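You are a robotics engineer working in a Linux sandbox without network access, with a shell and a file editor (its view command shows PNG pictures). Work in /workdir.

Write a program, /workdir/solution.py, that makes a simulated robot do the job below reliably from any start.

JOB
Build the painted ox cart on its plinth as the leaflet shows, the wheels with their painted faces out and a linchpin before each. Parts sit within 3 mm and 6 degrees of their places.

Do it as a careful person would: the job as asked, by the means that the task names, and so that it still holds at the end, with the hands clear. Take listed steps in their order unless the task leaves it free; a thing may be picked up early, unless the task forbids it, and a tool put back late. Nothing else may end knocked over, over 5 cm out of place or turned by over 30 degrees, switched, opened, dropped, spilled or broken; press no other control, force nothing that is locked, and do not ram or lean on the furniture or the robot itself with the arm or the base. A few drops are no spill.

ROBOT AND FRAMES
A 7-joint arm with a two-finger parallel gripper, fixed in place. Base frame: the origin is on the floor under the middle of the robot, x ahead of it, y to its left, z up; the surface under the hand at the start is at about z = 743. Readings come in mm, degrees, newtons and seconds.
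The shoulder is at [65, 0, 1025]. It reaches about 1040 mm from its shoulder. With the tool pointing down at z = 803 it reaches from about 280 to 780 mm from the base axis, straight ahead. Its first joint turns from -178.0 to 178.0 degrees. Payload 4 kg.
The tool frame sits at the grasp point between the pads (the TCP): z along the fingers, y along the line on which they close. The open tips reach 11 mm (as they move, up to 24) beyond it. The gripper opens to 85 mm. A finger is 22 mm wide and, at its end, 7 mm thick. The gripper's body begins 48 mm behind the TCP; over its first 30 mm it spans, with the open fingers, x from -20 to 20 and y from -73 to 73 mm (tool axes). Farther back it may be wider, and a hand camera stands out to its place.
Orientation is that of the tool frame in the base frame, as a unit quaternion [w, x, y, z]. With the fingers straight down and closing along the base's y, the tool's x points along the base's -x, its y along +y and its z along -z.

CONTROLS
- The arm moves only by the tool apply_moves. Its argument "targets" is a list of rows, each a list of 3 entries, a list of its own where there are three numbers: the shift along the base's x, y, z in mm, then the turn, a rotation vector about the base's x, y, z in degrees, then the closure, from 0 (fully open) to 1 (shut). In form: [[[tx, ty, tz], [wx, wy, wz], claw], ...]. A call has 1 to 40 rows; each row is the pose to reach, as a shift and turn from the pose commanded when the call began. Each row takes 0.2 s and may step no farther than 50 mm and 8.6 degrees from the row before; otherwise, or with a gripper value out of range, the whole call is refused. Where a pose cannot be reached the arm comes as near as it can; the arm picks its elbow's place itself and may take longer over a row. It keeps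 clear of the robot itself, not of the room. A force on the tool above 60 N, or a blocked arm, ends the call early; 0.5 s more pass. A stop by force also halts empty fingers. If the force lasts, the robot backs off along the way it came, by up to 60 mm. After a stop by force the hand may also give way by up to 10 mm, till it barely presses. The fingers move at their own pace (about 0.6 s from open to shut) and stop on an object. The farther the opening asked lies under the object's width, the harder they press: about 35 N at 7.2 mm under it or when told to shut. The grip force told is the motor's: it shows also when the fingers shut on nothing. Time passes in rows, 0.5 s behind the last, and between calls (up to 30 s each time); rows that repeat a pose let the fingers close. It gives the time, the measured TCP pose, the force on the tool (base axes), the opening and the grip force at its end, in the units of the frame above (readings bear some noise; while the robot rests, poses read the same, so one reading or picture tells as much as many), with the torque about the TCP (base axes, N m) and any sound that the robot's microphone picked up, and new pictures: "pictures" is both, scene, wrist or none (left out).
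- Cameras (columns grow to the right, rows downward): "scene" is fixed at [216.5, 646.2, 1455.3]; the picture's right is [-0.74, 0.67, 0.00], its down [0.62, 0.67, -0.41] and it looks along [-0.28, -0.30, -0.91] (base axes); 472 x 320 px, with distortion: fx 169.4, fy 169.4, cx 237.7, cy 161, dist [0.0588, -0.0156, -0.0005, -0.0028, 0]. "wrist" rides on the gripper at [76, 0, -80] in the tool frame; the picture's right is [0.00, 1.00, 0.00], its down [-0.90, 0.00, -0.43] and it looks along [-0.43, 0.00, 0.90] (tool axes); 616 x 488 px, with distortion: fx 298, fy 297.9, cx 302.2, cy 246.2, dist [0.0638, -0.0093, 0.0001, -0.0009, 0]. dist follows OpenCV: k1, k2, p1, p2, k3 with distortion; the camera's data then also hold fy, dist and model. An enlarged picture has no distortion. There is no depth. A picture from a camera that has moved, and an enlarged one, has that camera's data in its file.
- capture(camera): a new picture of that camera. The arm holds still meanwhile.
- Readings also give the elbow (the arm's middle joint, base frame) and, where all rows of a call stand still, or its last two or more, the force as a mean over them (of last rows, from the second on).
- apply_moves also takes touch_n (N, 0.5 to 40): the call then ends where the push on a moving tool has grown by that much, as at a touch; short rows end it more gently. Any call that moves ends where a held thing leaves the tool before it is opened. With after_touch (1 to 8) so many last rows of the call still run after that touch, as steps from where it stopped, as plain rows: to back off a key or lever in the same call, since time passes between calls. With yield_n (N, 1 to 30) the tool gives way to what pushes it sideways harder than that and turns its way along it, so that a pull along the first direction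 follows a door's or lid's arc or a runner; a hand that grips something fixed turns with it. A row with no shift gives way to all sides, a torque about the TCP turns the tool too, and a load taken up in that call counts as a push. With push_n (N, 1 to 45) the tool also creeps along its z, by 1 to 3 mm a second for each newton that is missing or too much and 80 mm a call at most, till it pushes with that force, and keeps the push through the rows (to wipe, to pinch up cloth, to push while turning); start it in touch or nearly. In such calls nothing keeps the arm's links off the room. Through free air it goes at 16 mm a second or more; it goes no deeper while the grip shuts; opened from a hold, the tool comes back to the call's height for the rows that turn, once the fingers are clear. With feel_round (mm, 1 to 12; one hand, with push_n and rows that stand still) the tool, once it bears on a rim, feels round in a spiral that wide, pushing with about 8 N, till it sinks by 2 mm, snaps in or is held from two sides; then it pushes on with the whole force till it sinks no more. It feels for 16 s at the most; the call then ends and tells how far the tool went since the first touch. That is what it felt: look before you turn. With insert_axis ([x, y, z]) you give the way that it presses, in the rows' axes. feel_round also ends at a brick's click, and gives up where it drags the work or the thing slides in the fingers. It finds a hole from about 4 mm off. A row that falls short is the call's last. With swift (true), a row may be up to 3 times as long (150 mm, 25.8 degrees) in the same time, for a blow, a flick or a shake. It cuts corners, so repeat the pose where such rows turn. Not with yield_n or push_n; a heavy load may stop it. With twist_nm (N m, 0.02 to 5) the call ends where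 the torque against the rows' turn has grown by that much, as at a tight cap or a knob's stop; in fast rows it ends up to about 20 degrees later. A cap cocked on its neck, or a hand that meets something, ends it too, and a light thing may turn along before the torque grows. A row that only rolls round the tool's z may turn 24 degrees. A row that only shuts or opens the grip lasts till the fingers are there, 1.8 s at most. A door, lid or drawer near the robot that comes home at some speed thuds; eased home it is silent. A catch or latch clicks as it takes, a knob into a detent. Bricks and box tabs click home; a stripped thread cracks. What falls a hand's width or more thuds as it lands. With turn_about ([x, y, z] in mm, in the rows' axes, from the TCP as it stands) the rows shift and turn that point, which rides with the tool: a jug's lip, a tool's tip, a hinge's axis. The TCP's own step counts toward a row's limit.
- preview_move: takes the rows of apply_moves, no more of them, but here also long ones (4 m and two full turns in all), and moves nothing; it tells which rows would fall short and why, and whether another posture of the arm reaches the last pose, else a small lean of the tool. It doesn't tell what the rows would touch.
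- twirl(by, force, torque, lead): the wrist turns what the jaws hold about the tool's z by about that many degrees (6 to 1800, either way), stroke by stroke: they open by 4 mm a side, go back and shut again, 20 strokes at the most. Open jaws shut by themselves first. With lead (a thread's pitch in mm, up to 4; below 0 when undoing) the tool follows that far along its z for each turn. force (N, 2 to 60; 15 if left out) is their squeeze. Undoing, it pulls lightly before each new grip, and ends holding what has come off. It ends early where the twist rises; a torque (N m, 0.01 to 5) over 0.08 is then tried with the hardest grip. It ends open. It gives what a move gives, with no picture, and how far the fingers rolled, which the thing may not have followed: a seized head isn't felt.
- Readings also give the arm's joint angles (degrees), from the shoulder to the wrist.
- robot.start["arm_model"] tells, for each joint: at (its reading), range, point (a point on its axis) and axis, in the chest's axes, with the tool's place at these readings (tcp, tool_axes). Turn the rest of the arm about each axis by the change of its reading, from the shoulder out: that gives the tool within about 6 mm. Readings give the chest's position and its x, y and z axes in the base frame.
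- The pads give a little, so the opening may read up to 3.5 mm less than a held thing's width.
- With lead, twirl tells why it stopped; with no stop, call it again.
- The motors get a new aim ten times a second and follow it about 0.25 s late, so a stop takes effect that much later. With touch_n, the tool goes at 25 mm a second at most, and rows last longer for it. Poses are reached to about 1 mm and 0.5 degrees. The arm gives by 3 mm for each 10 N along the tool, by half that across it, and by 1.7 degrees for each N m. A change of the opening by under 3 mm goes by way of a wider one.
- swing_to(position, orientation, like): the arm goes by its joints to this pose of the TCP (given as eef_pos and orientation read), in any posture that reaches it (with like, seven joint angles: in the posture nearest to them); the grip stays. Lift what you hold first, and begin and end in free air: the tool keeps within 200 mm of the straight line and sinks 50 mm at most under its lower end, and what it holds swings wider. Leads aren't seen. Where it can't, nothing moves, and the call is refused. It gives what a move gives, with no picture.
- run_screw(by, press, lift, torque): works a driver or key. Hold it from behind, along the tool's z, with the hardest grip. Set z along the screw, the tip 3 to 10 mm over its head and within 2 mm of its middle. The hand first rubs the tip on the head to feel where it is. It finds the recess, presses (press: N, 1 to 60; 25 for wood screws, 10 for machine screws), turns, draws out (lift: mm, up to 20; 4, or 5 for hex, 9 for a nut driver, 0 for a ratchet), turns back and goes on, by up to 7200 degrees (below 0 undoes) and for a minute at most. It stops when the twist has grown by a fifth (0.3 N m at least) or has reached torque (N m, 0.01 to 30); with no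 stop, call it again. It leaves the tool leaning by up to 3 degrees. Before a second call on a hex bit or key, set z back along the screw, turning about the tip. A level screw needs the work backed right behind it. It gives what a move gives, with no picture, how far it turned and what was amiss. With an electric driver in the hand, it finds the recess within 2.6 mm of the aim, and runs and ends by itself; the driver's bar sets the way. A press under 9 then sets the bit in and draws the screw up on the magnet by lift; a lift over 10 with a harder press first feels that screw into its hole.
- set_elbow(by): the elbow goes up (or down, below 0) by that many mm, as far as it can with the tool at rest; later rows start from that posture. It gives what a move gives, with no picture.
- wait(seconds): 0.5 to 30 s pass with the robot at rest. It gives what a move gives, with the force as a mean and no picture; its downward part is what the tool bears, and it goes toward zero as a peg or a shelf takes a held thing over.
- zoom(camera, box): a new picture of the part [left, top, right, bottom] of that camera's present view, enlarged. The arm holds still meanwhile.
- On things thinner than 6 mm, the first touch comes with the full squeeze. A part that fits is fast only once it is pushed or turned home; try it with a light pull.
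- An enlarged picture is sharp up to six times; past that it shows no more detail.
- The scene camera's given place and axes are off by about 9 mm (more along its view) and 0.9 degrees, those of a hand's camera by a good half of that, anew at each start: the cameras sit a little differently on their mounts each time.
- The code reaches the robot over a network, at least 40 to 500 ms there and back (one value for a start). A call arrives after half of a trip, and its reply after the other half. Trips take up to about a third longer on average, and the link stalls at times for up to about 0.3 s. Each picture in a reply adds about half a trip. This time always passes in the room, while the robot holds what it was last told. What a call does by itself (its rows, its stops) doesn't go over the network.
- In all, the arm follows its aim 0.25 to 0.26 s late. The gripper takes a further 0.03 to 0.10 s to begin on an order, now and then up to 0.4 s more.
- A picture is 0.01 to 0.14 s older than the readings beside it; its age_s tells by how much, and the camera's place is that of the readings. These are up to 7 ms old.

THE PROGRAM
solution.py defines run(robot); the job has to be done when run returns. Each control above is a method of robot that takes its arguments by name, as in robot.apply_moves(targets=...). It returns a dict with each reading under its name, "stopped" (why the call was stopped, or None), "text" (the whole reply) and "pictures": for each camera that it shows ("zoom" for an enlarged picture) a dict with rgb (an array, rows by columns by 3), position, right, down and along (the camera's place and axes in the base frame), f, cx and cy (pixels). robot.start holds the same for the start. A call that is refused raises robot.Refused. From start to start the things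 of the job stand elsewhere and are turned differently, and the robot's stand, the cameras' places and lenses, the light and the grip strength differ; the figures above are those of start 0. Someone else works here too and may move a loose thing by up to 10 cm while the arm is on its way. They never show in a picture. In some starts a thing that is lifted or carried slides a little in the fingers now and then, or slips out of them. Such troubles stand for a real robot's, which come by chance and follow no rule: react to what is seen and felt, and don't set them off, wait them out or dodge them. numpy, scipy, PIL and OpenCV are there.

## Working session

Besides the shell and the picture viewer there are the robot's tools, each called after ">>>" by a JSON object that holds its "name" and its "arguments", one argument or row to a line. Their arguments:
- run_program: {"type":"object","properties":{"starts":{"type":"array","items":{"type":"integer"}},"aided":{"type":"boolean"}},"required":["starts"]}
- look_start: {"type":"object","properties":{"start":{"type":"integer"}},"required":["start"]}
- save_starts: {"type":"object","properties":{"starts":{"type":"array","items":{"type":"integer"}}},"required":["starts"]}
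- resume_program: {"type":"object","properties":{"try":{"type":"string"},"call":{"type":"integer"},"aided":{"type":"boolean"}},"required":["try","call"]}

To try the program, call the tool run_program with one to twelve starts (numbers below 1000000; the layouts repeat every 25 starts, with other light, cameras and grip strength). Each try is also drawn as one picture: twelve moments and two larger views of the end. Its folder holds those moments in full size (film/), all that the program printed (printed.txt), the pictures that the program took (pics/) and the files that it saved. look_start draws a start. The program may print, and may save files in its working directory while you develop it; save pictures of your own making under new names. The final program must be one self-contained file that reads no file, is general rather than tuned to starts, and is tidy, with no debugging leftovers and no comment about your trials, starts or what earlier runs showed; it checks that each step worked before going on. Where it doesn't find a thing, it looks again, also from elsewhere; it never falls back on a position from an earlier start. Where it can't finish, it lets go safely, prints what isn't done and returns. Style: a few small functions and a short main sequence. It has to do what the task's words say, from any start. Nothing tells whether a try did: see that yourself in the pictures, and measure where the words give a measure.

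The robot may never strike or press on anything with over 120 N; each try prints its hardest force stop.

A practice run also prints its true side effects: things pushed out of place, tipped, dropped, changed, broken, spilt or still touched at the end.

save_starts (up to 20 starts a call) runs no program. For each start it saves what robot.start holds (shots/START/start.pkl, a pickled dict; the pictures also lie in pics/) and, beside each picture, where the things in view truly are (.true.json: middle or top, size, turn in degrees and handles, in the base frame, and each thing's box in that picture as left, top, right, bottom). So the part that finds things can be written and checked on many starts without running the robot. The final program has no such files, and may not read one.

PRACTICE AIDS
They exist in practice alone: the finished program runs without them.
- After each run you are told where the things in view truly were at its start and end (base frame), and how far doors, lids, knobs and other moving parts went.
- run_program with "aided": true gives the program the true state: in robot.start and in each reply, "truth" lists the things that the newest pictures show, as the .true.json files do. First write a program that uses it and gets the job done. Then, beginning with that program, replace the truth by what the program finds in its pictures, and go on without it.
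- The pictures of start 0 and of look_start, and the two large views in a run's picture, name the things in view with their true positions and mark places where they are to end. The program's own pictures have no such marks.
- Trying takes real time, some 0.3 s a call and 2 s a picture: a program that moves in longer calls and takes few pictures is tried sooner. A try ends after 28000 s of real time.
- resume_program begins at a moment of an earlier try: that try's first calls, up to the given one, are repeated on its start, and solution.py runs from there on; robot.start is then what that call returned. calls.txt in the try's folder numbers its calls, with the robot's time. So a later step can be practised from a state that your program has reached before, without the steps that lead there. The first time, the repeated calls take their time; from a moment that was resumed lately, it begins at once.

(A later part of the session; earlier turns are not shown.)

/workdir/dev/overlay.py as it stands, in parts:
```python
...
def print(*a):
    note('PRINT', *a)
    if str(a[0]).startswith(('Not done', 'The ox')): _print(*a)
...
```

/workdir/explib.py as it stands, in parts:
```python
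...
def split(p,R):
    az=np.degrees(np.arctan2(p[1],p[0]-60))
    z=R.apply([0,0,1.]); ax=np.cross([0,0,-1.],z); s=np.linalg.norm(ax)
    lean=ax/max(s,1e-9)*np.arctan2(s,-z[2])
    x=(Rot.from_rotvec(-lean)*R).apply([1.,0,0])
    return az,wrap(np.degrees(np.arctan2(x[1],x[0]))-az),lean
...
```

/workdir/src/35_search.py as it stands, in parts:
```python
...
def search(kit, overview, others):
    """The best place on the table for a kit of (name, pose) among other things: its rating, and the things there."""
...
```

```bash
cd /workdir; sed -n 300,352p src/50_bench.py; sed -n 1,135p src/60_plan.py
```

```text
            del self.doubted[thing]

    def trial_fit(self, group, view):
        """A body of copies of a group's things, fitted to a picture; if they fit badly, from farther off too."""
        trials = []
        for slacks in ((6, 3, 1.5, 0.7), (24, 12, 6, 3, 1.5, 0.7)):
            trials.append(Body([Thing(thing.name, thing.pose) for thing in group], np.multiply(SLIDING, slacks[0] / 6)))
            if fit(trials[-1:], [view], self.besides(group) + trials[-1].things, slacks) > 0.75:
                break
        return trials[-1] if trials[-1].quality > trials[0].quality + 0.08 and trials[-1].seen > 80 else trials[0]

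    def track(self, group, views):
        """Fits a group to the pictures; tells whether the last of them has it there, or shows too little of it."""
        trial = self.trial_fit(group, views[-1])
        if trial.quality < 0.35:
            return trial.seen < 20
        change = trial.things[0].pose @ inv(group[0].pose)
        if length(trial.moved[:2]) > 1.5:
            del views[:-1]
        for thing in group:
            thing.pose = change @ thing.pose
        if views[1:]:
            fit([Body(group, SLIDING)], views, self.things, (2, 1))
        return True

    def watch(self, thing, views):
        """Adds a picture to the views, and fits what is held and a thing with its group to it."""
        views.append(self.look())
        if self.held:
            self.held.track(views[-1], self.things)
        if thing:
            group = self.group_of(thing)
            if not self.track(group, views):
                self.miss(group[0])
            if thing is not group[0]:
                body = Body([thing], SEATED)
                quality = fit([body], views[-2:], self.things, (1.5, 1, 0.7))
                if quality < 0.25 and body.seen > 30 and thing not in self.mounted:
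                    self.miss(thing)

    def check_around(self, thing, view):
        """Makes sure that the groups near a thing are still there."""
        for group in self.groups:
            if thing not in group and group[0].name != "leaflet" and clearance(thing, group, 150) < 150:
                trial = self.trial_fit(group, view)
                if trial.quality < 0.25 and trial.seen > 50 or length(trial.moved[:2]) > 8:
                    self.miss(group[0])

    def miss(self, thing):
        self.doubt(thing)
        raise Setback(f"the {thing.name} is not where it was")


# ---------------------------------------------------------------- grips and seats

class Kind:
    """How a part may be gripped, how it may lie on the table, and how it goes home.

    The twins are the turns that leave the part the same. It goes home over a depth, the way that its own axes give,
    with the points leads going first. From as near as near, it finds the rest of the way by itself.
    """

    def __init__(self, spots, twins, lying, depth, near, way=(0, 0, -1), leads=((0, 0, 0),)):
        self.spots, self.twins, self.lying = spots, twins, lying
        self.depth, self.near, self.way, self.leads = depth, near, np.array(way), leads


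def turns(step, axis="rz"):
    return [pose(**{axis: angle}) for angle in range(0, 360, step)]


def across(width, frames, cost=0.0, sides=turns(180), room=1000):
    """Spots to grip, the better first: the pads close along each frame's y, on a width, with room under its z."""
    return [(width, cost + 0.4 * rank, frame @ side, room) for rank, frame in enumerate(frames) for side in sides]


def board_spots(*xs):
    return across(5, [pose(x, 0, 45) for x in xs]) + across(61, [pose(0, y, 30.5, rx=90) for y in (2.5, -2.5)], 4)


UPRIGHT, ON_SIDE = pose(), pose(rx=90)
BORE_TO_RIM = 48  # A wheel that lies on its hub is gripped with the corner of one finger in its bore.
KINDS = {
    "plinth": Kind(across(16, [pose(0, -210, 80, rz=90)]) + across(20, [pose(z=60)]), [], [], 0, 0),
    "axle": Kind(across(20, [pose(x, 0, 14) for x in (0, 25, -25)])
                 + across(49, [pose(x, 0, 28, rz=90) for x in (33.3, -33.3)], 4, room=8)
                 + across(13, [pose(x, 0, 10, rx=roll) for roll in (90, 60, 120) for x in (72, -72)], 8),
                 turns(180), [UPRIGHT, ON_SIDE, pose(rx=-90)], 46, 15),
    "pole": Kind(across(16, [pose(0, y, 7, rz=90 * np.sign(y)) for y in (55, 45, 20, -45, -20, -60)], 0, [pose()])
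                 + across(14, [pose(0, y, 7, ry=90) @ pose(rz=90) for y in (0, 20, -20, -50)], 4),
                 [pose(), pose(z=14, ry=180)], [UPRIGHT, pose(ry=90)], 40, 7, leads=[(0, 82.5, 7), (0, -127.5, 7)]),
    "bed": Kind(across(40, [pose(0, y, z, rz=90) for z in (29, 38) for y in (0, 25, -25)], room=13),
                turns(180), [UPRIGHT], 12, 5),
    "wheel": Kind(across(12, [pose(6, rx=roll) @ pose(z=51, rz=90) for roll in (0, 30, -30)])
                  + across(26, [pose(17, ry=90)], 4, turns(30), room=5)
                  + across(BORE_TO_RIM, [pose(-2, ry=-90)], 8,
                           [turn @ pose(y=y) for turn in turns(30) for y in (31, -31)], room=7.8),
                  turns(15, "rx"), [pose(ry=-90)], 38, 2, way=(-1, 0, 0)),
    "linchpin": Kind(across(12, [pose(z=z) for z in (12, 9, 15)]) + across(38, [pose(z=1, rx=90)], 30),
                     turns(20), [pose(ry=90)], 18, 6, leads=[(0, 0, -16)]),
    "stake": Kind(across(18, [pose(z=z) for z in (43, 30)], 0, turns(90)),
                  turns(90), [ON_SIDE], 14, 6, leads=[(0, 0, -14)]),
    "long board": Kind(board_spots(0, 20, -20, 40, -40), turns(180), [ON_SIDE], 60, 25),
    "short board": Kind(board_spots(0, 12, -12), turns(180), [ON_SIDE], 60, 25),
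    "yoke": Kind(across(16, [pose(z=17)], room=11) + across(14, [pose(x, 0, 16.8, rx=90) for x in (35, -35)], 4),
                 turns(180), [UPRIGHT, ON_SIDE], 22, 4),
}

# The leaflet's steps: a part, the part that it sits on, and its seat there.
STEPS = [("axle", "plinth", pose(z=66.8)), ("pole", "axle", pose(0, -82.5, 20)), ("bed", "plinth", pose(z=100.8)),
         *[("wheel", "axle", side @ pose(58.5, 0, 9.7)) for side in turns(180)],
         *[("linchpin", "axle", side @ pose(84, 0, 16.5)) for side in turns(180)],
         *[("stake", "bed", pose(45 * i, 69 * j, 16)) for i, j in FOUR],
         *[("long board", "bed", side @ pose(45, 0, 16, rz=90)) for side in turns(180)],
         *[("short board", "bed", side @ pose(0, 69, 16)) for side in turns(180)],
         ("yoke", "plinth", pose(0, -210, 94.8))]
PARTS = {name for name, _, _ in STEPS}
UNCOVERED = 5  # From this step on, the parts stay in reach to the end.


class Seat:
    """A place for a part: a pose on a host (None: on the table), which it reaches over a depth along a way."""

    def __init__(self, host, at, depth, near, way=(0, 0, -1), leads=((0, 0, 0),), twin=pose(), cost=0.0):
        self.host, self.at, self.twin, self.cost = host, at, twin, cost
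        self.depth, self.near, self.own_way, self.leads = depth, near, np.array(way), leads

    @property
    def frame(self):
        return self.host.pose if self.host else np.eye(4)

    @property
    def way(self):
        return self.frame[:3, :3] @ self.own_way

    def pose(self, out=0.0):
        """The part's pose on the seat, or a distance before it."""
        at = self.at @ self.twin
        at[:3, 3] -= out * self.own_way
        return self.frame @ at

    def offset(self, at):
        """How far a part at a pose still has to go, and the shift that would bring its first lead in line."""
        misses = put(self.pose(), self.leads) - put(at, self.leads)
        gaps = misses @ self.way
        return gaps.max(), misses[0] - gaps[0] * self.way

    def holds(self, part, out=0.0, tolerance=3.5):
        """Tells whether a part is on the seat, or a distance before it, as any of its twins."""
        wanted = Thing(part.name, self.pose(out))
        misfit = cKDTree(put(wanted.pose, part.shape.points)).query(put(part.pose, part.shape.sparse))[0].max()
        return length(wanted.middle - part.middle) < tolerance and misfit < tolerance + 2


class PoleSeat(Seat):
    """The pole lies in the axle's notch and points at the plinth's front peg."""

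    def __init__(self, plinth, *args, **options):
        super().__init__(*args, **options)
        self.plinth = plinth

    @property
    def frame(self):
        peg_in_host = put(inv(self.host.pose) @ self.plinth.pose, [0, -210, 0])
        return self.host.pose @ pose(rz=heading(peg_in_host) + 90)


class BedSeat(Seat):
    """A push on its rear may leave the bed rocked backward, till one on its front or on the pole brings it down."""

    def holds(self, part, *args):
        pivot, holds = put(self.frame, [0, 10, -34]), super().holds
        return any(holds(Thing(part.name, motion(turn=rock * self.frame[:3, 0], about=pivot) @ part.pose), *args)
                   for rock in (0, 2, 4))


def seats_for(bench, name, host_name, at):
    """A step's seat, once for each of the part's twins."""
    kind, host = KINDS[name], next(thing for thing in bench.cart if thing.name == host_name)
    make = partial(PoleSeat, bench.cart[0]) if name == "pole" else BedSeat if host_name == "bed" else Seat
    return [make(host, at, kind.depth, kind.near, at[:3, :3] @ kind.way, kind.leads, twin) for twin in kind.twins]


class Grip:
    """A way to take a part: hold is the tool's pose on it, once the pads have tipped the part by slant.

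    Till then the part is off their middle by skew. They bite so deep on so wide a spot. The hand comes with the
    opening and by the way of door, and takes the part off by the shift lift.
```

```bash
cd /workdir; cat src/40_arm.py; cat mk.sh; cat dev/rk.py; cat dev/replay.py; cat dev/rs.sh; cat dev/resume.py; cat dev/inject.py; ls; ls runs 2>/dev/null | tail -20
```

```text
# ---------------------------------------------------------------- the arm

class Setback(Exception):
    """A step did not go as planned."""


class Slip(Setback):
    """What was held has left the fingers."""


@lru_cache(4096)
def facing_down(yaw, pitch=0.0):
    """The tool's axes with its x toward yaw; a pitch swings the fingers toward that side."""
    return pose(rz=yaw) @ pose(rx=180) @ pose(ry=pitch)


class Arm:
    """The robot's controls in terms of poses, and a model of the arm with its elbow up."""

    def __init__(self, robot):
        self.robot, self.reading, self.closure = robot, robot.start, 0.0
        self.aim, model = self.pose, robot.start["arm_model"]
        points = np.array(model["point"])
        self.shoulder = np.r_[points[0, :2], points[1, 2]] + robot.start["chest position"]
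        self.links = length(np.array([points[3] - points[1], points[5] - points[3], model["tcp"] - points[5]]))
        self.limits = np.array(model["range"], float) + [8, -8]
        self.limits[3] = 19, self.limits[3, 1] + 4

    @property
    def pose(self):
        turn = Rotation.from_quat(np.roll(self.reading["orientation"], -1))
        return pose_of(self.reading["eef_pos"], turn.as_matrix())

    @property
    def width(self):
        return self.reading["gripper_width"]

    def joints(self, tool):
        upper, fore, hand = self.links
        wrist = tool[:3, 3] - hand * tool[:3, 2] - self.shoulder
        bend = np.arccos(np.clip((wrist @ wrist - upper ** 2 - fore ** 2) / (2 * upper * fore), -1, 1))
        lean = np.arctan2(length(wrist[:2]), wrist[2]) - np.arctan2(fore * np.sin(bend), upper + fore * np.cos(bend))
        rest = (pose(ry=np.degrees(lean + bend), rz=heading(wrist)).T @ tool)[:3, :3]
        roll = wrap(2 * heading(rest[:2, 2])) / 2
        rest = pose(rz=-roll)[:3, :3] @ rest
        return np.array([heading(wrist), np.degrees(lean), 0, np.degrees(bend), -roll,
                         heading(rest[[2, 0], 2]), wrap(heading(rest[1, [1, 0]] * [-1, 1]))])

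    def tool_at(self, joints):
        at = pose(*self.shoulder)
        for roll, bend, link in zip(joints[0:6:2] * [1, -1, -1], joints[1::2], self.links):
            at = at @ pose(ry=bend, rz=roll) @ pose(z=link)
        return at @ pose(rz=180 - joints[6])

    def reaches(self, tool):
        joints, wrist = self.joints(tool), put(tool, [0, 0, -self.links[2]]) - self.shoulder
        return ((joints > self.limits[:, 0]) & (joints < self.limits[:, 1])).all() and length(wrist[:2]) > 200

    def call(self, control, aim, **arguments):
        """Runs a control that is to end at the pose aim; tells why it stopped early, if it did."""
        self.reading = getattr(self.robot, control)(**arguments)
        stop, line = self.reading["stopped"], (aim - self.aim)[:3, 3]
        strayed = length((aim - self.pose)[:3, 3]) > 15 or length(turn_between(aim, self.pose)) > 5
        if stop and "row's line" in stop:
            aim = part_way(self.aim, aim, np.clip(line @ (self.pose - self.aim)[:3, 3] / (line @ line + 1e-9), 0, 1))
        elif stop or strayed or "push_n" in arguments:
            aim = self.pose
        self.aim = aim
        if stop and "left the tool" in stop:
            raise Slip("a part slipped out of the fingers")
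        return stop

    def follow(self, tools, **options):
        rows = [[(tool - self.aim)[:3, 3].tolist(), turn_between(self.aim, tool).tolist(), self.closure]
                for tool in tools]
        return self.call("apply_moves", tools[-1], targets=rows, **options)

    def move(self, tool, step=20.0, **options):
        """Goes straight to a pose in rows of about step mm; tells why it stopped early, if it did."""
        count = max(length((tool - self.aim)[:3, 3]) / step, length(turn_between(self.aim, tool)) / 5)
        return self.follow(between(self.aim, tool, min(int(count) + 2, 41))[1:], **options) if count > 0.01 else None

    def go(self, *tools, step=20.0):
        """Goes straight from pose to pose through free air."""
        for tool in tools:
            if self.move(tool, step):
                raise Setback(f"a move was stopped: {self.reading['stopped']}")

    def probe(self, tool, step=3.0, force=4.0):
        """Goes slowly toward a pose; tells whether it touched something first."""
        return bool(self.move(tool, step, touch_n=force))

    def feel_for_hole(self, way):
        """Pushes lightly one way and feels round until what is held sinks in."""
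        self.follow([self.aim] * 2, push_n=2.5, feel_round=3, insert_axis=way.tolist())

    def swing(self, tool):
        """Goes to a pose by the joints, in legs that stay near their chords; in rows where a swing is refused."""
        start, end = np.array(self.reading["joint angles"]), self.joints(tool)
        stops = np.linspace(start, end, int(length((end - start) * [1, 0.7, 0.7, 0.7, 0.6, 0.6, 0.4]) / 70) + 2)
        for first, last in zip(stops, stops[1:]):
            via = self.tool_at(last)
            turn = np.roll(Rotation.from_matrix(via[:3, :3]).as_quat(), 1)
            try:
                self.call("swing_to", via, position=via[:3, 3].tolist(), orientation=turn.tolist(), like=last.tolist())
            except self.robot.Refused:
                path = [self.tool_at(joints) for joints in np.linspace(first, last, 40)]
                self.follow(path if length(last - first) > 60 else path[1::2])
            if self.reading["stopped"]:
                raise Setback(f"a swing was stopped: {self.reading['stopped']}")

    def grip(self, width):
        closure = float(np.clip(1 - width / 85, 0, 1))
        if closure != self.closure:
            self.closure = closure
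            self.follow([self.aim] * 2)

    def shifted_to(self, tool, point):
        """The aim that, with no turn, brings a point of the tool's frame where it would be at a pose."""
        return pose_of(put(tool, point) - self.pose[:3, :3] @ point, self.aim[:3, :3])


#!/bin/bash
cd /workdir
if [ "$1" = final ]; then cat src/*.py | grep -v '^ *note(' > solution.py
else cat src/*.py dev/overlay.py $1 > solution.py; fi
python -m py_compile solution.py && wc -l solution.py
from util import *
import re,warnings; warnings.simplefilter('ignore')
def rock(b,V):
    out=[]
    for start in (0,-3):
        parts=[Thing(t.name,t.pose) for t in b.cart]
        body=Body(parts[1:],[1,.5,0,3,0,.7],parts[0].pose@pose(0,10,66.8)); body.move(np.r_[0,0,0,start,0,0.])
        q=fit([body],V,b.besides(b.cart)+parts,(4,2,1)); out.append((round(float(q),2),round(float(body.moved[3]),1)))
    return out
for run in sys.argv[1:]:
    R=loadrec(run); n=0; line=[]; t=time.time(); last=None
    for l in open(f'../runs/{run}/log.txt'):
        m=re.search(r' look (\d+)',l)
        if m: n=int(m[1])
        if ' confirm ' in l and re.search('stake|board',l) and n!=last and R[n-1]['doubted']:
            last=n; b=bench_at(R[n-1]); V=[]
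            for r in R[n-3:n]:
                bb=bench_at(r); bb.lens=b.lens; V.append(view_at(r,bb))
            b.track(b.cart,V[:]); o=rock(b,V); line.append('%s %s/%s'%(l.split()[-1][0],max(o)[1],min(o)[1]))
    print(run,' | '.join(line),round(time.time()-t),flush=True)
from util import *
from caps import caps
CAMR=pose_of([76,0,-80],CAM0[:3,:3])
def tool_of(p): return pose_of(p['position'],np.c_[p['right'],p['down'],p['along']])@inv(CAMR)
class Replay:
    class Refused(Exception): pass
    def __init__(s,run):
        s.C=caps(run); s.it=iter(s.C); s.start=dict(FakeRobot.start); s.r=dict(s.start)
    def setp(s,T): s.r=dict(s.r,eef_pos=T[:3,3],orientation=np.roll(Rotation.from_matrix(T[:3,:3]).as_quat(),1),stopped=None); return s.r
    def swing_to(s,position,orientation,like): s.r=dict(s.r,eef_pos=position,orientation=orientation,stopped=None); s.r['joint angles']=like; return s.r
    def apply_moves(s,targets,**k):
        T=pose_of(s.r['eef_pos'],Rotation.from_quat(np.roll(s.r['orientation'],-1)).as_matrix()); sh,tu,_=targets[-1]
        return s.setp(motion(sh,tu,T[:3,3])@T)
    def capture(s,camera): s.last=next(s.it); return dict(pictures=dict(wrist=loadpic(s.C[s.last])))
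def surveyed(run):
    f=f'/workdir/tmp/{run}.pkl'; rb=Replay(run); b=Bench(rb)
    if not os.path.exists(f):
        b.survey(); pickle.dump(([[(t.name,t.pose) for t in g] for g in b.groups],b.lens.mount,b.lens.gains,b.table.__dict__),open(f,'wb'))
    G,b.lens.mount,b.lens.gains,T=pickle.load(open(f,'rb')); b.groups=[[Thing(*t) for t in g] for g in G]; b.table=Table.__new__(Table); b.table.__dict__=T
    return b,rb.C
def view_of(b,f,w,held=None):
    p=loadpic(f); T=tool_of(p); r=[Thing('hand',T,hand_shape(w))]
    if held: r.append(Thing(held[0],T@held[1]))
    return View(p,b.lens,r)
def premount(b,n):
    for step in range(n):
        name=STEPS[step][0]; seat=seats_for(b,*STEPS[step])[0]; part=b.loose(name)[0]; b.mount(part,step,seat.frame@seat.at)
if __name__=='__main__':
    b,C=surveyed(sys.argv[1]); print(b.lens.mount,b.table.height)
    for t in b.things: print(t.name,desc(t.pose))
#!/bin/bash
# rs.sh RUN PIC MORE CAP
cd /workdir; (cat dev/resume.py; echo "RUN, PIC, MORE, CAP = '$1', $2, $3, $4") > tmp/rs.py; ./mk.sh tmp/rs.py
python -c "
import pickle; r=pickle.load(open('/workdir/runs/$1/rec.pkl','rb'))[$2-1]; print('call',r['call'],r['doubted'],r['held'],r['width'])"


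# ======== resume (development only) ========
import glob
def _view(r, b):
    p = dict(r['pic']); p['rgb'] = cv2.imdecode(p['rgb'], 1)
    return View(p, b.lens, [Thing('hand', r['tool'], hand_shape(round(r['width'])))])
def restore(robot, run, n):
    """the bench as it was at picture n of a run; resume at the call of that picture"""
    R = pickle.load(open(f'/workdir/runs/{run}/rec.pkl', 'rb')); r = R[n - 1]
    b = Bench(robot); b.groups = [[Thing(*t) for t in g] for g in r['groups']]; b.lens.mount = r['mount']; b.lens.gains = r['gains']
    b.arm.closure = 0.0 if r['width'] > 80 else float(1 - r['width'] / 85); _S['calls'] = r['call']
    f = next(x for x in R if len(x['groups']) > 8 and x['n'] > 10)
    b.table = Table([_view(x, b) for x in R[:9]], [Thing(*g[0]) for g in f['groups'] if g[0][0] not in ('tin', 'leaflet')])
    for part in b.cart[1:]:
        steps = [s for s in range(16) if STEPS[s][0] == part.name]
        b.mounted[part] = min(steps, key=lambda s: length((seats_for(b, *STEPS[s])[0].pose() - part.pose)[:3, 3]))
    for name in r['doubted']:
        part = [g[0] for g in b.groups if g[0].name == name][-1]; b.doubt(part)
    first = min(s for s in range(16) if STEPS[s][0] in (r['doubted'] or [STEPS[undone(b)[0]][0]])) if r['doubted'] else 0
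    for s in undone(b):
        if s < first: b.mounted[Thing(STEPS[s][0], pose(z=-1000))] = s
    return b
def _resumed(robot):
    b = restore(robot, RUN, PIC); step0 = len(b.mounted); n = 0
    while len(b.mounted) < step0 + MORE and _S['calls'] < _S.setdefault('c0', _S['calls']) + CAP and undone(b) and n < 30:
        attempt(b, advance); n += 1
    _print('mounted', len(b.mounted) - step0, 'calls', _S['calls'] - _S['c0'])
    FINISH(b)
FINISH = lambda b: None
_run = _resumed


# ======== forced drops (development only) ========
DROP_P = {'axle': .4, 'pole': .4, 'bed': .1, 'wheel': .55, 'linchpin': .35, 'stake': .15, 'long board': .7, 'short board': .7, 'yoke': .7}
_D = dict(rng=None, held=None, left=None, done=set())
_call2 = Arm.call
def _c2(self, control, aim, **k):
    b = _S['bench']
    if _D['rng'] is None: _D['rng'] = np.random.default_rng(int(self.robot.start['pictures']['wrist']['rgb'].sum()))
    rng = _D['rng']
    if b.held is not _D['held']:
        _D['held'] = b.held; _D['left'] = None
        if b.held and id(b.held.part) not in _D['done']:
            _D['done'].add(id(b.held.part))
            if rng.random() < DROP_P[b.held.part.name]: _D['left'] = int(rng.choice([1, 2, 2, 3, 3, 4, 4, 5, 6, 7, 8]))
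    if _D['left'] is not None:
        _D['left'] -= 1
        if _D['left'] <= 0 and 'push_n' not in k:
            _D['left'] = None
            op = float(np.clip(1 - (self.width + 9) / 85, 0, 1))
            if control == 'swing_to':
                _call2(self, control, aim, **k)
                d = np.r_[rng.normal(size=2) * 10, 0]
                rows = [[(d * i).tolist(), [0, 0, 0], op] for i in (1, 2, 3, 3)]
            else:
                rows = k['targets']; j = int(rng.integers(len(rows)))
                rows = rows[:j] + [[r[0], r[1], op] for r in rows[j:j + 3]]
                rows = (rows + rows[-1:])[:40]
            to = motion(rows[-1][0], rows[-1][1], self.aim[:3, 3]) @ self.aim
            note('INJECT', b.held.part.name, control)
            self.closure = op
            _call2(self, 'apply_moves', to, targets=rows)
            raise Slip('forced')
    return _call2(self, control, aim, **k)
Arm.call = _c2

def build(bench):
    while undone(bench):
        step = undone(bench)[0]; n = 0; name = STEPS[step][0]
        while undone(bench) and step == undone(bench)[0] and n < 15:
            attempt(bench, advance); n += 1
            if sum('not found' in m for m in _D.get('msgs', [])[-4:]) > 1: break
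        if step in undone(bench):
            note('SKIP', step, name); _D['skip'] = 1; _D['msgs'] = []; _print('skip', name)
            if step < 3: return
            if bench.held: attempt(bench, set_down)
            bench.doubted.clear(); bench.fumbles.clear()
            for p in bench.strayed(name)[:1] or bench.loose(name)[:1]: bench.take_out(p)
            bench.mounted[Thing(name, pose(z=-1000))] = step
_inspect = inspect
def inspect(bench):
    if not _D.get('skip'): _inspect(bench)
_print2 = print
def print(*a):
    _D.setdefault('msgs', []).append(str(a[0])); _print2(*a)
__pycache__
dev
e1.py
explib.py
lg.sh
mk.sh
mont.py
montage.py
old
pics
runs
shots
solution.py
src
start0
tab.py
tab2.py
tmp
027_start206
027_start207
027_start208
027_start209
027_start210
027_start211
028_start0
029_start0
030_start212
030_start213
030_start214
030_start215
030_start216
030_start217
030_start218
030_start219
030_start220
030_start221
030_start222
030_start223
```

```bash
cd /workdir; ls runs | wc -l; ls runs/*/log.txt | wc -l; head -c 1500 runs/027_start211/log.txt; echo; grep -n "board" runs/027_start211/log.txt | head; sed -n '/plan long board/,$p' runs/027_start211/log.txt | grep -v ' call\| look\|apply\|swing' | head -40; cat dev/overlay.py
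```

```text
116
82
   6.7 c1      . swing   [169.8 513.8 1126.1 | 179.9 -25.6 78.2] e [ 0.2 -0.6 -0.2] w85.2 F [0.4, 0.8, -0.7] 
   6.7 c2     look 1 ['stopped', 'text', 'taken', 'pictures']
   8.9 c3      . swing   [398.4 402.7 1125.9 | 179.9 -25.6 50.1] e [ 0.  -0.1 -0.4] w85.2 F [0.2, -0.3, -0.3] 
   8.9 c4     look 2 
  11.5 c5      . swing   [548.1 196.3 1126.6 | -179.8 -25.5 22.1] e [ 0.1 -0.6  0.3] w85.2 F [0.3, -0.7, 0.0] 
  11.5 c6     look 3 
  13.9 c7      . swing   [583.5 -55.8 1126.1 | -180.0 -25.3 -5.8] e [ 0.1 -0.6 -0.2] w85.2 F [-0.1, -0.3, 0.5] 
  13.9 c8     look 4 
  16.2 c9      . swing   [496.1 -294.9 1126.2 | 179.9 -25.4 -33.9] e [-0.2 -0.5 -0.1] w85.2 F [-0.7, 0.0, 0.0] 
  16.2 c10    look 5 
  16.2 c10     search plinth 0.52 [370.5 290.3 743.5 | 0.0 0.0 132.2]
  16.2 c10     search axle 0.46 [669.6 277.3 743.5 | 0.0 0.0 43.1]
  16.2 c10     search pole 0.45 [517.6 242.0 743.5 | 0.0 0.0 134.2]
  16.2 c10     search bed 0.50 [629.8 -9.4 743.5 | 0.0 0.0 -80.5]
  16.2 c10     search yoke 0.65 [413.9 550.4 743.5 | 0.0 0.0 -170.3]
  16.2 c10     search board rack 0.49 [193.3 615.6 743.5 | 0.0 0.0 -68.4]
  16.2 c10     search stake rack 0.38 [74.5 457.3 743.5 | 0.0 0.0 -54.1]
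  16.2 c10     search wheel rest 0.48 [170.2 360.9 743.5 | 0.0 0.0 127.5]
  16.2 c10     search wheel rest 0.43 [528.4 117.5 743.5 | 0.0 0.0 -52.3]
  16.2 c10     search tin 0.55 [472.5 737.9 743.5 | 0.0 0.0 80.9]
  16.2 c10     search leaflet 0.81 [726.1 394.2 743.5 | 0.0 0.0 44.9]
  16.2 c10     search l
16:  16.2 c10     search board rack 0.49 [193.3 615.6 743.5 | 0.0 0.0 -68.4]
33:  64.2 c19  mount [-0.2 -2.1 -10.5 | 0.0 0.0 -0.3] [1.04 0.97 0.92] plinth 0.80 z-0.1; axle 0.89 z0.3; pole 0.82 z0.7; bed 0.92 z0.5; yoke 0.93 z0.7; board rack 0.77 z0.2; stake rack 0.87 z0.4; wheel rest 0.80 z-0.3; wheel rest 0.91 z0.2; linchpin 0.83 z6.2; linchpin 0.52 z6.0;
39:  64.2 c19     search board rack 0.75 [190.2 622.9 743.5 | 0.0 0.0 -68.0]
47:  64.2 c19  mount [-0.2 -2.0 -10.5 | 0.0 0.0 -0.3] [1.04 0.97 0.92] plinth 0.80 z-0.1; axle 0.90 z0.4; pole 0.96 z0.7; bed 0.91 z0.6; yoke 0.93 z0.8; board rack 0.77 z0.2; stake rack 0.87 z0.4; wheel rest 0.81 z-0.3; wheel rest 0.91 z0.2; linchpin 0.83 z6.2; linchpin 0.85 z5.8;
128: 189.8 c65       fit [24] board rack 5 q 1.00 n 36 [ 0.03 -0.62  0.    0.    0.    0.09]
327: 432.0 c175      fit [53] board rack 5 q 0.92 n 275 [-0.01  0.6   0.    0.    0.   -0.11]
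388: 510.9 c208      fit [61] board rack 5 q 0.00 n 0 [0. 0. 0. 0. 0. 0.]
389: 510.9 c208      fit [61] board rack 5 q 0.00 n 0 [0. 0. 0. 0. 0. 0.]
457: 590.1 c247      fit [69] board rack 5 q 0.00 n 0 [0. 0. 0. 0. 0. 0.]
458: 590.1 c247      fit [69] board rack 5 q 0.00 n 0 [0. 0. 0. 0. 0. 0.]
 941.6 c406 plan long board 0.00 [210.6 631.1 810.1 | 180.0 0.0 -68.0] lean 0.00 5 21 [-0.0 0.0 0.0 | 0.0 0.0 -0.0] 0
 951.8 c410      fit [109] board rack 5 q 0.89 n 388 [-0.02  0.01  0.    0.    0.   -0.02]
 951.8 c410      fit [109] long board 1 q 0.70 n 26 [-0.03 -0.04  0.    0.    0.    0.02]
 951.8 c410      fit [109] yoke 1 q 0.87 n 51 [2.69 0.23 0.   0.   0.   0.07]
 951.8 c410      fit [109] stake rack 1 q 0.99 n 176 [ 0.08 -0.64  0.    0.    0.    0.04]
 951.8 c410      fit [109] wheel rest 1 q 0.00 n 0 [0. 0. 0. 0. 0. 0.]
 951.8 c410      fit [109] wheel rest 1 q 0.00 n 0 [0. 0. 0. 0. 0. 0.]
 954.4 c412      fit [110] board rack 5 q 0.86 n 488 [-0.57  0.17  0.    0.    0.    0.05]
 954.4 c412      fit [109, 110] board rack 5 q 0.88 n 876 [ 0.13 -0.08  0.    0.    0.   -0.05]
 954.4 c412      fit [109, 110] long board 1 q 0.68 n 52 [ 0.07 -0.16  0.    0.    0.    0.06]
 975.1 c421   held 111 long board [-0.1 -0.2  0.2  0.1  0.7 -0. ] 
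 975.1 c421      fit [111] plinth 12 q 0.78 n 597 [-0.07 -0.23  0.    0.    0.    0.  ]
 975.1 c421      fit [111] bed 1 q 0.92 n 167 [ 0.22 -0.05  0.    0.    0.   -0.06]
 979.8 c424   held 112 long board [-0.2 -0.2  0.1 -0.   0.3 -0.1] 
 979.8 c424      fit [112] plinth 12 q 0.71 n 715 [-0.2   0.1   0.    0.    0.   -0.15]
 979.8 c424      fit [112] plinth 12 q 0.71 n 714 [-0.2   0.1   0.    0.    0.   -0.15]
 979.8 c424      fit [111, 112] plinth 12 q 0.77 n 1315 [ 0.09 -0.08  0.    0.    0.    0.16]
 979.8 c424      fit [111, 112] bed 1 q 0.86 n 413 [0.04 0.1  0.   0.   0.   0.03]
 983.8 c426   held 113 long board [-0.2 -0.3  0.2 -0.1  0.3 -0.1] 
 983.8 c426      fit [113] plinth 12 q 0.72 n 735 [-0.04  0.    0.    0.    0.   -0.1 ]
 983.8 c426      fit [113] plinth 12 q 0.72 n 736 [-0.04  0.    0.    0.    0.   -0.1 ]
 983.8 c426      fit [111, 112, 113] plinth 12 q 0.76 n 2057 [ 0.01 -0.04  0.    0.    0.    0.08]
 983.8 c426      fit [112, 113] bed 1 q 0.75 n 469 [-0.11  0.25  0.    0.    0.   -0.07]
 995.8 c428 gap 0.56 0.56 [-0.1 0.2 0.6 | -0.2 0.2 0.0] [-0.24 -0.26  0.15 -0.12  0.34 -0.07] True
1012.9 c438      fit [116] plinth 12 q 0.79 n 753 [-0.36  0.46  0.    0.    0.    0.07]
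1012.9 c438      fit [114, 115, 116] plinth 12 q 0.75 n 2349 [ 0.29 -0.21  0.    0.    0.   -0.1 ]
1012.9 c438      fit [114, 115, 116] long board 1 q 0.64 n 284 [ 0.56  0.64  0.92  0.1  -0.44 -0.02]
1012.9 c438      fit [114, 115, 116] long board 1 q 0.65 n 292 [ 0.65  0.66  0.38  0.22 -0.41 -0.07]
1012.9 c438 confirm 0.64 [1.1 -0.0 0.9 | -0.2 -0.4 -0.0] long board
1012.9 c438 plan long board 0.00 [251.0 647.6 810.1 | 180.0 0.0 -68.0] lean 0.00 5 21 [0.0 0.0 0.0 | 0.0 0.0 -0.0] 0
1022.8 c442      fit [117] board rack 4 q 0.95 n 403 [0.24 0.28 0.   0.   0.   0.08]
1022.8 c442      fit [117] long board 1 q 0.88 n 30 [ 0.03 -0.02  0.    0.    0.    0.08]
1022.8 c442      fit [117] yoke 1 q 0.81 n 46 [ 0.99 -0.7   0.    0.    0.   -0.96]
1025.3 c444      fit [118] board rack 4 q 0.93 n 602 [-0.59 -0.12  0.    0.    0.    0.03]
1025.3 c444      fit [117, 118] board rack 4 q 0.93 n 983 [ 0.13  0.    0.    0.    0.   -0.02]
1025.3 c444      fit [117, 118] long board 1 q 0.90 n 60 [ 0.06 -0.16  0.    0.    0.   -0.03]
1045.5 c454   held 119 long board [ 0.2 -0.2 -0.  -0.   0.4 -0.1] 
1045.5 c454      fit [119] plinth 13 q 0.79 n 643 [-0.05 -0.47  0.    0.    0.   -0.06]
1045.5 c454      fit [119] bed 1 q 0.86 n 159 [ 0.08 -0.02  0.    0.    0.    0.07]
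1050.1 c457   held 120 long board [-0.1 -0.2 -0.  -0.  -0.2 -0.1] 


# ======== development overlay ========
import pickle, time, os, traceback, warnings
warnings.simplefilter("ignore")
np.set_printoptions(suppress=True, precision=2, linewidth=200)
_LOG = open("log.txt", "w"); _REC = []; _S = dict(n=0, bench=None, calls=0)
def desc(M):
    return '[%.1f %.1f %.1f | %.1f %.1f %.1f]' % (*M[:3, 3], *Rotation.from_matrix(M[:3, :3]).as_euler('xyz', degrees=True))
def _fmt(x):
    if isinstance(x, np.ndarray) and x.shape == (4, 4): return desc(x)
    if isinstance(x, (float, np.floating)): return '%.2f' % x
    return str(x)
def note(*a):
    b = _S['bench']
    _LOG.write('%6.1f c%-3d %s\n' % (b.arm.reading['time'] if b else 0, _S['calls'], ' '.join(map(_fmt, a)))); _LOG.flush()
_print = print
def print(*a):
    note('PRINT', *a)
    if str(a[0]).startswith(('Not done', 'The ox')): _print(*a)
_init = Bench.__init__
def _binit(self, robot):
    _init(self, robot); _S['bench'] = self
Bench.__init__ = _binit
_call = Arm.call
def _c(self, control, aim, **k):
    try: r = _call(self, control, aim, **k)
    except self.robot.Refused as e:
        note('   REFUSED', control, str(e)[:150], aim, np.round(k.get('like', []))); raise
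    finally: _S['calls'] += 1
    ex = {a: b for a, b in k.items() if a not in ('targets', 'position', 'orientation', 'like')}
    t = k.get('targets')
    note('   .', control[:5], (len(t), np.round(t[-1][0], 1).tolist(), round(t[-1][2], 2)) if t else '', ex or '', self.pose, 'e', (self.pose - aim)[:3, 3].round(1), 'w%.1f' % self.width,
         'F', self.reading.get('ft_force'), (r or '')[:75])
    if (r and 'as much as was asked' not in r) or 'feel_round' in k or 'sound' in self.reading['text'] or 'thud' in self.reading['text']: note('     TEXT', self.reading['text'].replace('\n', ' / ')[:700])
    return r
Arm.call = _c
_look = Bench.look
def _l(self):
    cap = self.arm.robot.capture; got = {}
    class R:
        def __getattr__(s, n): return getattr(rob, n)
        def capture(s, **k):
            got.update(cap(**k)); return got
    rob = self.arm.robot; self.arm.robot = R()
    try: v = _look(self)
    finally: self.arm.robot = rob; _S['calls'] += 1
    _S['n'] += 1; v.n = _S['n']; v.truth = got.get('truth')
    pic = dict(got['pictures']['wrist']); pic['rgb'] = cv2.imencode('.jpg', pic['rgb'], [1, 97, cv2.IMWRITE_JPEG_SAMPLING_FACTOR, cv2.IMWRITE_JPEG_SAMPLING_FACTOR_444])[1]
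    _REC.append(dict(n=v.n, pic=pic, tool=self.arm.pose, width=self.arm.width, truth=v.truth, mount=self.lens.mount, gains=self.lens.gains, call=_S['calls'],
                     groups=[[(t.name, t.pose) for t in g] for g in self.groups], held=self.held and self.held.part.name, in_hand=self.held and self.held.at, anchor=self.held and self.held.anchor, fits=[], doubted=[t.name for t in self.doubted]))
    note('  look', v.n, list(got) if v.n == 1 else '')
    return v
Bench.look = _l
_fit = fit
def fit(bodies, views, scene, *a, **k):
    q = _fit(bodies, views, scene, *a, **k)
    if len(bodies) < 3 and hasattr(views[-1], 'n') and not _S.get('search'):
        for b in bodies:
            note('     fit', [v.n for v in views], b.things[0].name, len(b.things), 'q', b.quality, 'n', b.seen, b.moved)
            _REC[views[-1].n - 1]['fits'].append(([(t.name, t.pose) for t in b.things], b.quality))
    elif len(bodies) > 3:
        note('mount', views[0].lens.mount, views[0].lens.gains, ' '.join('%s %.2f z%.1f;' % (b.things[0].name, b.quality, b.things[0].pose[2, 3] - TABLE) for b in bodies))
    return q
_search = search
def search(kit, *a, **k):
    _S['search'] = 1; r = _search(kit, *a, **k); _S['search'] = 0; note('   search', kit[0][0], r[0], r[1][0].pose if r[1] else ''); return r
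TN = {'yoke': 'ox yoke', 'stake': 'grooved stake', 'long board': 'long cart board', 'short board': 'short cart board', 'wheel': 'cart wheel', 'axle': 'cart axle', 'pole': 'cart pole', 'linchpin': 'linchpin', 'bed': 'cart bed'}
def terr(v, thing):
    t = getattr(v, 'truth', None)
    if not t: return ''
    c = [x for x in (t['things'] if isinstance(t, dict) else t) if x['name'] == TN.get(thing.name)]
    if not c: return 'T?'
    x = min(c, key=lambda x: length(thing.middle - x['centre'])); return 'Terr %s tilt %d' % ((thing.middle - x['centre']).round(1), x['tilt'])
_locate = locate
def locate(name, views, *a):
    _S['search'] = 1; t0 = time.process_time(); r = _locate(name, views, *a); _S['search'] = 0
    _REC[views[-1].n - 1]['fits'].append(([(name, r[1])], r[0]))
    note('locate', name, [v.n for v in views], r[0], r[1], terr(views[-1], Thing(name, r[1])), 't%.0f' % (time.process_time() - t0)); return r
_track = Held.track
def _t(self, view, *a):
    _S['search'] = 1; _track(self, view, *a); _S['search'] = 0
    _REC[view.n - 1]['fits'].append(([(self.part.name, view.riders[1].pose)], 1))
    note('  held', view.n, self.part.name, self.slid.round(1), terr(view, view.riders[1]))
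Held.track = _t
_run = run
def run(robot):
    t0 = time.process_time()
    try: _run(robot)
    except Exception:
        note(traceback.format_exc()); _print(traceback.format_exc()[-400:])
    finally:
        note('cpu', time.process_time() - t0); pickle.dump(_REC, open('rec.pkl', 'wb'))
```

```bash
cd /workdir; cat > dev/bstat.py <<'E'
import glob,re
tot=first=0
for f in sorted(glob.glob('/workdir/runs/*/log.txt')):
    run=f.split('/')[-2]; cur=None; seq=[]
    def flush():
        global tot,first
        if cur and 'board' in cur[0] and seq:
            tot+=1
            gaps=[s for s in seq if s[0]=='g']
            if len(gaps)==1 and not any(s[0]=='S' for s in seq) and cur[1]<1: first+=1; return
            print(run,cur,' '.join(seq))
    for l in open(f):
        m=re.search(r' plan (\w+(?: board)?) .* lean ([\d.]+) (\d+) .* (\d+)$',l)
        if m: flush(); cur=(m[1],float(m[2]),m[3],m[4]); seq=[]
        m=re.search(r' gap ([-\d.]+) ([-\d.]+)',l)
        if m: seq.append('g%d/%d'%(float(m[1]),float(m[2])))
        if 'feel_round' in l and 'TEXT' not in l: seq.append('F')
        m=re.search(r'PRINT Setback: (.*)',l)
        if m: seq.append('S('+m[1][-18:]+')')
        m=re.search(r' confirm ([-\d.]+)',l)
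        if m: seq.append('c'+m[1])
    flush()
print(tot,first)
E
python dev/bstat.py
```

```text
023_start0 ('long board', 10.0, '5', '0') g0/0 c0.86
023_start0 ('long board', 20.0, '5', '0') g0/0 c1.00
023_start1 ('long board', 10.76, '5', '0') F g31/0 c0.76
023_start13 ('long board', 10.0, '5', '0') g0/0 c0.98
023_start13 ('long board', 20.0, '5', '0') g0/0 c0.97
023_start15 ('long board', 0.0, '5', '0') S(ut of the fingers.)
023_start16 ('long board', 10.0, '5', '0') g0/0 c0.97
023_start17 ('long board', 10.0, '5', '0') g3/3 c0.99
023_start17 ('short board', 10.0, '5', '0') g-1/-1 c0.92
023_start3 ('long board', 20.0, '5', '0') g2/2 c0.99
023_start3 ('long board', 20.38, '5', '0') g0/0 c1.00
023_start3 ('short board', 10.0, '5', '0') g6/6 c0.91
023_start4 ('long board', 10.76, '5', '0') g0/0 c1.00
023_start4 ('long board', 12.0, '5', '24') F g39/3 c0.99
023_start5 ('long board', 10.0, '5', '0') g0/0 c0.94
023_start5 ('long board', 20.0, '5', '0') g0/0 c0.98
023_start8 ('long board', 10.0, '5', '0') g0/0 c0.97
023_start8 ('long board', 10.76, '5', '0') g0/0 c1.00
024_start10 ('long board', 0.0, '5', '0') S(forced.)
024_start10 ('long board', 10.0, '5', '0') S(forced.) S(ard was not found.) S(ard was not found.) S(ard was not found.) S(ard was not found.)
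024_start10 ('long board', 1.46, '5', '0') F g29/10 c0.66
024_start10 ('long board', 1.48, '5', '0') g23/23 c0.62
024_start10 ('long board', 1.86, '5', '0') F g28/10 c0.64
024_start10 ('long board', 1.35, '5', '0') F g27/10 c0.67
024_start11 ('long board', 0.0, '5', '0') S(forced.)
024_start11 ('long board', 0.0, '5', '24') S(forced.)
024_start11 ('long board', 50.76, '5', '32') g8/8 c0.71 S(board to its seat.) S(ard was not found.) S(board to its seat.) S(ard was not found.) S(ard was not found.) S(ard was not found.) S(board to its seat.) S(ard was not found.) S(board to its seat.) S(ard was not found.) S(ard was not found.) S(board to its seat.) S(board to its seat.) S(ard was not found.) S(board to its seat.) S(ard was not found.)
024_start18 ('long board', 0.0, '5', '0') S(forced.)
024_start18 ('long board', 10.0, '5', '24') S(forced.)
024_start18 ('long board', 50.94, '5', '24') g0/0 c0.66 S(board to its seat.) S(board to its seat.) S(board to its seat.) S(board to its seat.) S(board to its seat.) S(board to its seat.) S(board to its seat.) S(board to its seat.) S(board to its seat.) S(board to its seat.) S(board to its seat.) S(board to its seat.) S(board to its seat.) S(board to its seat.) S(board to its seat.) S(board to its seat.)
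024_start19 ('long board', 0.0, '5', '0') S(forced.)
024_start19 ('long board', 0.0, '5', '24') S(forced.)
024_start19 ('long board', 52.85, '5', '28') g1/1 c0.62 S(board to its seat.) S(board to its seat.) S(board to its seat.) S(board to its seat.) S(board to its seat.) S(board to its seat.) S(board to its seat.) S(board to its seat.) S(board to its seat.) S(board to its seat.) S(board to its seat.) S(board to its seat.) S(board to its seat.) S(board to its seat.) S(board to its seat.) S(board to its seat.)
024_start20 ('long board', 0.0, '5', '0') S(forced.)
024_start20 ('long board', 0.0, '5', '0') S(forced.)
024_start20 ('long board', 4.0, '5', '0') S(of the long board.)
024_start20 ('long board', 1.39, '5', '32') S(of the long board.)
024_start20 ('long board', 0.0, '5', '0') S(of the long board.)
024_start20 ('long board', 0.0, '5', '0') S(of the long board.)
024_start20 ('long board', 1.37, '5', '32') S(of the long board.)
024_start20 ('long board', 0.0, '5', '0') S(of the long board.)
024_start20 ('long board', 0.0, '5', '0') S(of the long board.)
024_start20 ('long board', 0.0, '5', '0') S(of the long board.)
024_start20 ('long board', 0.0, '5', '0') S(of the long board.)
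024_start20 ('long board', 0.0, '5', '0') S(of the long board.)
024_start20 ('long board', 1.13, '5', '32') S(of the long board.)
024_start20 ('long board', 0.0, '5', '0') S(of the long board.)
024_start20 ('long board', 0.0, '5', '0') S(of the long board.)
024_start20 ('long board', 0.0, '5', '0') S(of the long board.)
024_start20 ('long board', 0.0, '5', '0') S(of the long board.)
024_start22 ('long board', 0.0, '5', '0') S(forced.)
024_start22 ('long board', 10.0, '5', '0') S(forced.)
024_start22 ('long board', 30.0, '5', '32') S(ard as it is held.) S(ard as it is held.) S(ard as it is held.) S(ard as it is held.)
024_start22 ('long board', 40.0, '5', '32') S( not where it was.)
024_start22 ('long board', 40.0, '5', '32') S( not where it was.)
024_start22 ('long board', 40.0, '5', '32') S( not where it was.)
024_start22 ('long board', 40.0, '5', '32') S( not where it was.)
024_start22 ('long board', 40.0, '5', '32') S( not where it was.)
024_start22 ('long board', 40.0, '5', '32') S( not where it was.)
024_start22 ('long board', 40.0, '5', '32') S( not where it was.)
024_start22 ('long board', 40.0, '5', '32') S( not where it was.)
024_start22 ('long board', 50.0, '5', '32') F g12/0 c0.22
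024_start22 ('long board', 16.08, '5', '24') S(of the long board.)
024_start22 ('long board', 16.09, '5', '24') S(of the long board.)
024_start23 ('long board', 0.0, '5', '0') S(forced.)
024_start23 ('long board', 0.0, '5', '0') S(forced.) S(board to its seat.) S(board to its seat.) S(board to its seat.) S(board to its seat.) S(board to its seat.) S(board to its seat.) S(board to its seat.) S(board to its seat.) S(board to its seat.) S(board to its seat.) S(board to its seat.) S(board to its seat.) S(board to its seat.) S(board to its seat.) S(board to its seat.)
024_start6 ('long board', 0.0, '5', '0') S(forced.)
024_start6 ('long board', 0.0, '5', '0') S(forced.) S(board to its seat.) S(board to its seat.) S(board to its seat.) S(board to its seat.) S(board to its seat.) S(board to its seat.) S(board to its seat.) S(board to its seat.) S(board to its seat.) S(board to its seat.) S(board to its seat.) S(board to its seat.) S(board to its seat.) S(board to its seat.) S(board to its seat.)
024_start7 ('long board', 0.0, '5', '0') S(forced.)
024_start7 ('long board', 0.0, '5', '0') S(forced.) S(board to its seat.) S(board to its seat.) S(board to its seat.) S(board to its seat.) S(board to its seat.) S(board to its seat.) S(board to its seat.) S(board to its seat.) S(board to its seat.) S(board to its seat.) S(board to its seat.) S(board to its seat.) S(board to its seat.) S(board to its seat.) S(board to its seat.)
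025_start100 ('long board', 10.0, '5', '0') S(forced.) S(ard was not found.) S(ard was not found.)
025_start100 ('long board', 20.0, '5', '0') S(forced.) S(ard was not found.) S(ard was not found.)
025_start100 ('short board', 0.0, '5', '0') S(forced.) S(ard was not found.) S(ard was not found.)
025_start101 ('long board', 10.76, '5', '0') g1/1 c0.75
025_start101 ('short board', 0.0, '5', '0') S(forced.)
025_start102 ('long board', 0.0, '5', '0') S(forced.)
025_start102 ('long board', 2.03, '5', '24') S( not where it was.)
025_start102 ('long board', 2.05, '5', '24') g0/0 c0.77
025_start102 ('long board', 0.0, '5', '0') S(forced.)
025_start102 ('short board', 0.0, '5', '0') S(forced.)
025_start102 ('short board', 0.0, '5', '0') S(forced.)
025_start102 ('short board', 30.0, '61', '48') S(ut of the fingers.)
025_start102 ('short board', 30.0, '61', '48') g-1/-1 c0.88
025_start102 ('short board', 50.13, '5', '0') g0/0 c0.60
025_start103 ('long board', 20.0, '5', '0') S(forced.)
025_start103 ('long board', 20.38, '5', '0') S(forced.)
025_start103 ('short board', 20.0, '5', '32') S(forced.)
025_start103 ('short board', 10.0, '5', '0') S(forced.)
025_start103 ('short board', 30.0, '61', '48') S(ut of the fingers.)
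025_start103 ('short board', 30.0, '61', '48') S( not where it was.)
025_start103 ('short board', 30.0, '61', '48') S(f the short board.)
025_start103 ('short board', 35.52, '61', '48') S( not where it was.)
025_start103 ('short board', 30.0, '61', '48') F g13/0 c0.88
025_start103 ('short board', 50.04, '5', '0') g2/2 c0.70
025_start104 ('long board', 10.76, '5', '0') g0/0 c0.74
025_start104 ('long board', 12.0, '5', '24') S(forced.) S(on the long board.) S(on the long board.) S(on the long board.) S(on the long board.) S(on the long board.) S(on the long board.) S(on the long board.) S(on the long board.) S(on the long board.) S(on the long board.) S(on the long board.) S(on the long board.) S(on the long board.)
025_start104 ('short board', 0.0, '5', '0') S( not where it was.)
025_start104 ('short board', 32.06, '61', '48') S(ut of the fingers.)
025_start104 ('short board', 19.62, '61', '48') S(f the short board.)
025_start105 ('long board', 10.0, '5', '0') S(forced.)
025_start105 ('long board', 30.0, '61', '24') S(ut of the fingers.)
025_start105 ('long board', 30.0, '61', '24') F g12/0 c0.83
025_start105 ('long board', 40.14, '5', '0') g15/15 c0.86
025_start105 ('long board', 20.0, '5', '0') S(forced.)
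025_start105 ('long board', 0.0, '5', '0') S(of the long board.)
025_start105 ('long board', 5.84, '5', '32') S(of the long board.)
025_start105 ('long board', 7.68, '5', '32') S(of the long board.)
025_start105 ('long board', 4.41, '5', '32') S(of the long board.)
025_start105 ('long board', 7.66, '5', '32') S(of the long board.)
025_start105 ('long board', 4.2, '5', '32') S(of the long board.)
025_start105 ('long board', 7.33, '5', '32') S(of the long board.)
025_start105 ('long board', 4.67, '5', '32') S(of the long board.)
025_start105 ('long board', 7.19, '5', '32') S(of the long board.)
025_start105 ('short board', 0.0, '5', '0') S(forced.)
025_start105 ('short board', 0.0, '5', '0') S(forced.)
025_start105 ('short board', 0.0, '5', '0') F g62/62 F g63/64 F g55/46 g52/52 F g52/50 g52/52 F g53/53 S( does not go home.) F g50/51 F g53/52 F g45/44 F g45/45 F g45/44 F g44/45 F g44/44 S( does not go home.) g-6/-6 c0.48
025_start106 ('long board', 0.0, '5', '0') S(forced.)
025_start106 ('long board', 0.0, '5', '0') S(forced.)
025_start106 ('short board', 0.0, '5', '0') S(forced.)
025_start106 ('short board', 0.0, '5', '0') S(forced.)
025_start106 ('short board', 30.0, '61', '48') F g13/0 c0.81
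025_start106 ('short board', 50.05, '5', '0') g-3/-3 c0.64
025_start107 ('long board', 0.0, '5', '0') S(forced.) S(ard was not found.) S(ard was not found.)
025_start107 ('short board', 0.0, '5', '0') S(forced.) S(ard was not found.) S(ard was not found.)
025_start107 ('short board', 0.0, '5', '0') S(forced.)
025_start108 ('long board', 10.0, '5', '0') g0/0 c0.88
025_start108 ('long board', 10.76, '5', '0') S(forced.) S(ard was not found.) S(ard was not found.)
025_start108 ('short board', 0.01, '5', '40') S( not where it was.) S(ard was not found.) S(ard was not found.) S(ard was not found.) S(ard was not found.) S(n the short board.) S(n the short board.) S(n the short board.) S(n the short board.) S(n the short board.) S(n the short board.) S(n the short board.) S(n the short board.)
025_start108 ('short board', 0.0, '5', '0') S(forced.) S(ard was not found.) S(ard was not found.) S(ard was not found.) S(ard was not found.) S(ard was not found.) S(ard was not found.) S(ard was not found.) S(ard was not found.) S(ard was not found.) S(ard was not found.) S(ard was not found.) S(n the short board.) S(n the short board.)
025_start109 ('long board', 0.0, '5', '0') S(forced.)
025_start109 ('long board', 0.0, '5', '0') S(forced.)
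025_start110 ('long board', 0.0, '5', '0') S(forced.)
025_start110 ('long board', 10.0, '5', '0') g0/0 c0.68
025_start110 ('long board', 10.0, '5', '0') S(forced.) S(ard was not found.) S(ard was not found.)
025_start110 ('short board', 0.0, '5', '32') S(forced.)
025_start110 ('short board', 19.03, '61', '40') S(f the short board.)
025_start110 ('short board', 0.0, '61', '40') S(ut of the fingers.)
025_start110 ('short board', 0.0, '61', '40') S( not where it was.)
025_start110 ('short board', 0.0, '61', '40') S(ut of the fingers.)
025_start110 ('short board', 0.0, '61', '40') S(ut of the fingers.)
025_start110 ('short board', 0.0, '5', '0') S(forced.)
025_start110 ('short board', 30.0, '61', '48') S( not where it was.) S(ut of the fingers.)
025_start111 ('long board', 0.0, '5', '0') S(forced.)
025_start111 ('long board', 0.0, '5', '0') S(forced.)
025_start111 ('long board', 10.0, '61', '32') S(ut of the fingers.)
025_start111 ('long board', 0.0, '61', '32') S(ut of the fingers.)
025_start111 ('long board', 30.0, '61', '32') g-3/-3 c0.79
025_start111 ('long board', 50.08, '5', '0') g8/8 c0.73
025_start111 ('short board', 0.0, '5', '0') S(forced.)
026_start103 ('long board', 0.0, '61', '32') S(ut of the fingers.)
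026_start103 ('long board', 19.89, '61', '32') S(ut of the fingers.) S(on the long board.) S(on the long board.) S(on the long board.) S(on the long board.) S(on the long board.) S(on the long board.) S(on the long board.)
027_start200 ('long board', 10.0, '5', '0') g0/0 c0.67
027_start200 ('long board', 20.0, '5', '0') g1/1 c0.66
027_start201 ('long board', 10.76, '5', '0') g0/0 c0.78
027_start203 ('long board', 20.0, '5', '0') g2/2 c0.76
027_start203 ('long board', 20.38, '5', '0') g1/1 c0.87
027_start203 ('short board', 10.0, '5', '0') g-1/-1 c0.87
027_start204 ('long board', 8.0, '5', '0') g1/1 c0.64
027_start204 ('long board', 12.0, '5', '24') g0/0 c0.65
027_start204 ('short board', 0.0, '5', '0') S( not where it was.)
027_start204 ('short board', 2.13, '5', '0') g1/1 c0.77
027_start205 ('long board', 10.0, '5', '0') g2/2 c0.76
027_start205 ('long board', 20.0, '5', '0') g0/0 c0.80
027_start206 ('short board', 0.0, '5', '0') S(ut of the fingers.)
027_start206 ('short board', 39.98, '61', '48') g8/8 g12/12 F g12/8 F g11/10 F g11/-1 c0.70
027_start206 ('short board', 50.0, '5', '0') g0/0 c0.51
027_start208 ('long board', 10.0, '5', '0') g0/0 c0.73
027_start208 ('long board', 10.76, '5', '0') g0/0 c0.83
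027_start208 ('short board', 10.0, '5', '0') g-1/-1 c0.80
027_start209 ('long board', 0.0, '5', '0') g-3/-3 g-3/-3 c0.79
027_start210 ('long board', 10.0, '5', '0') g0/0 c0.77
257 86
```

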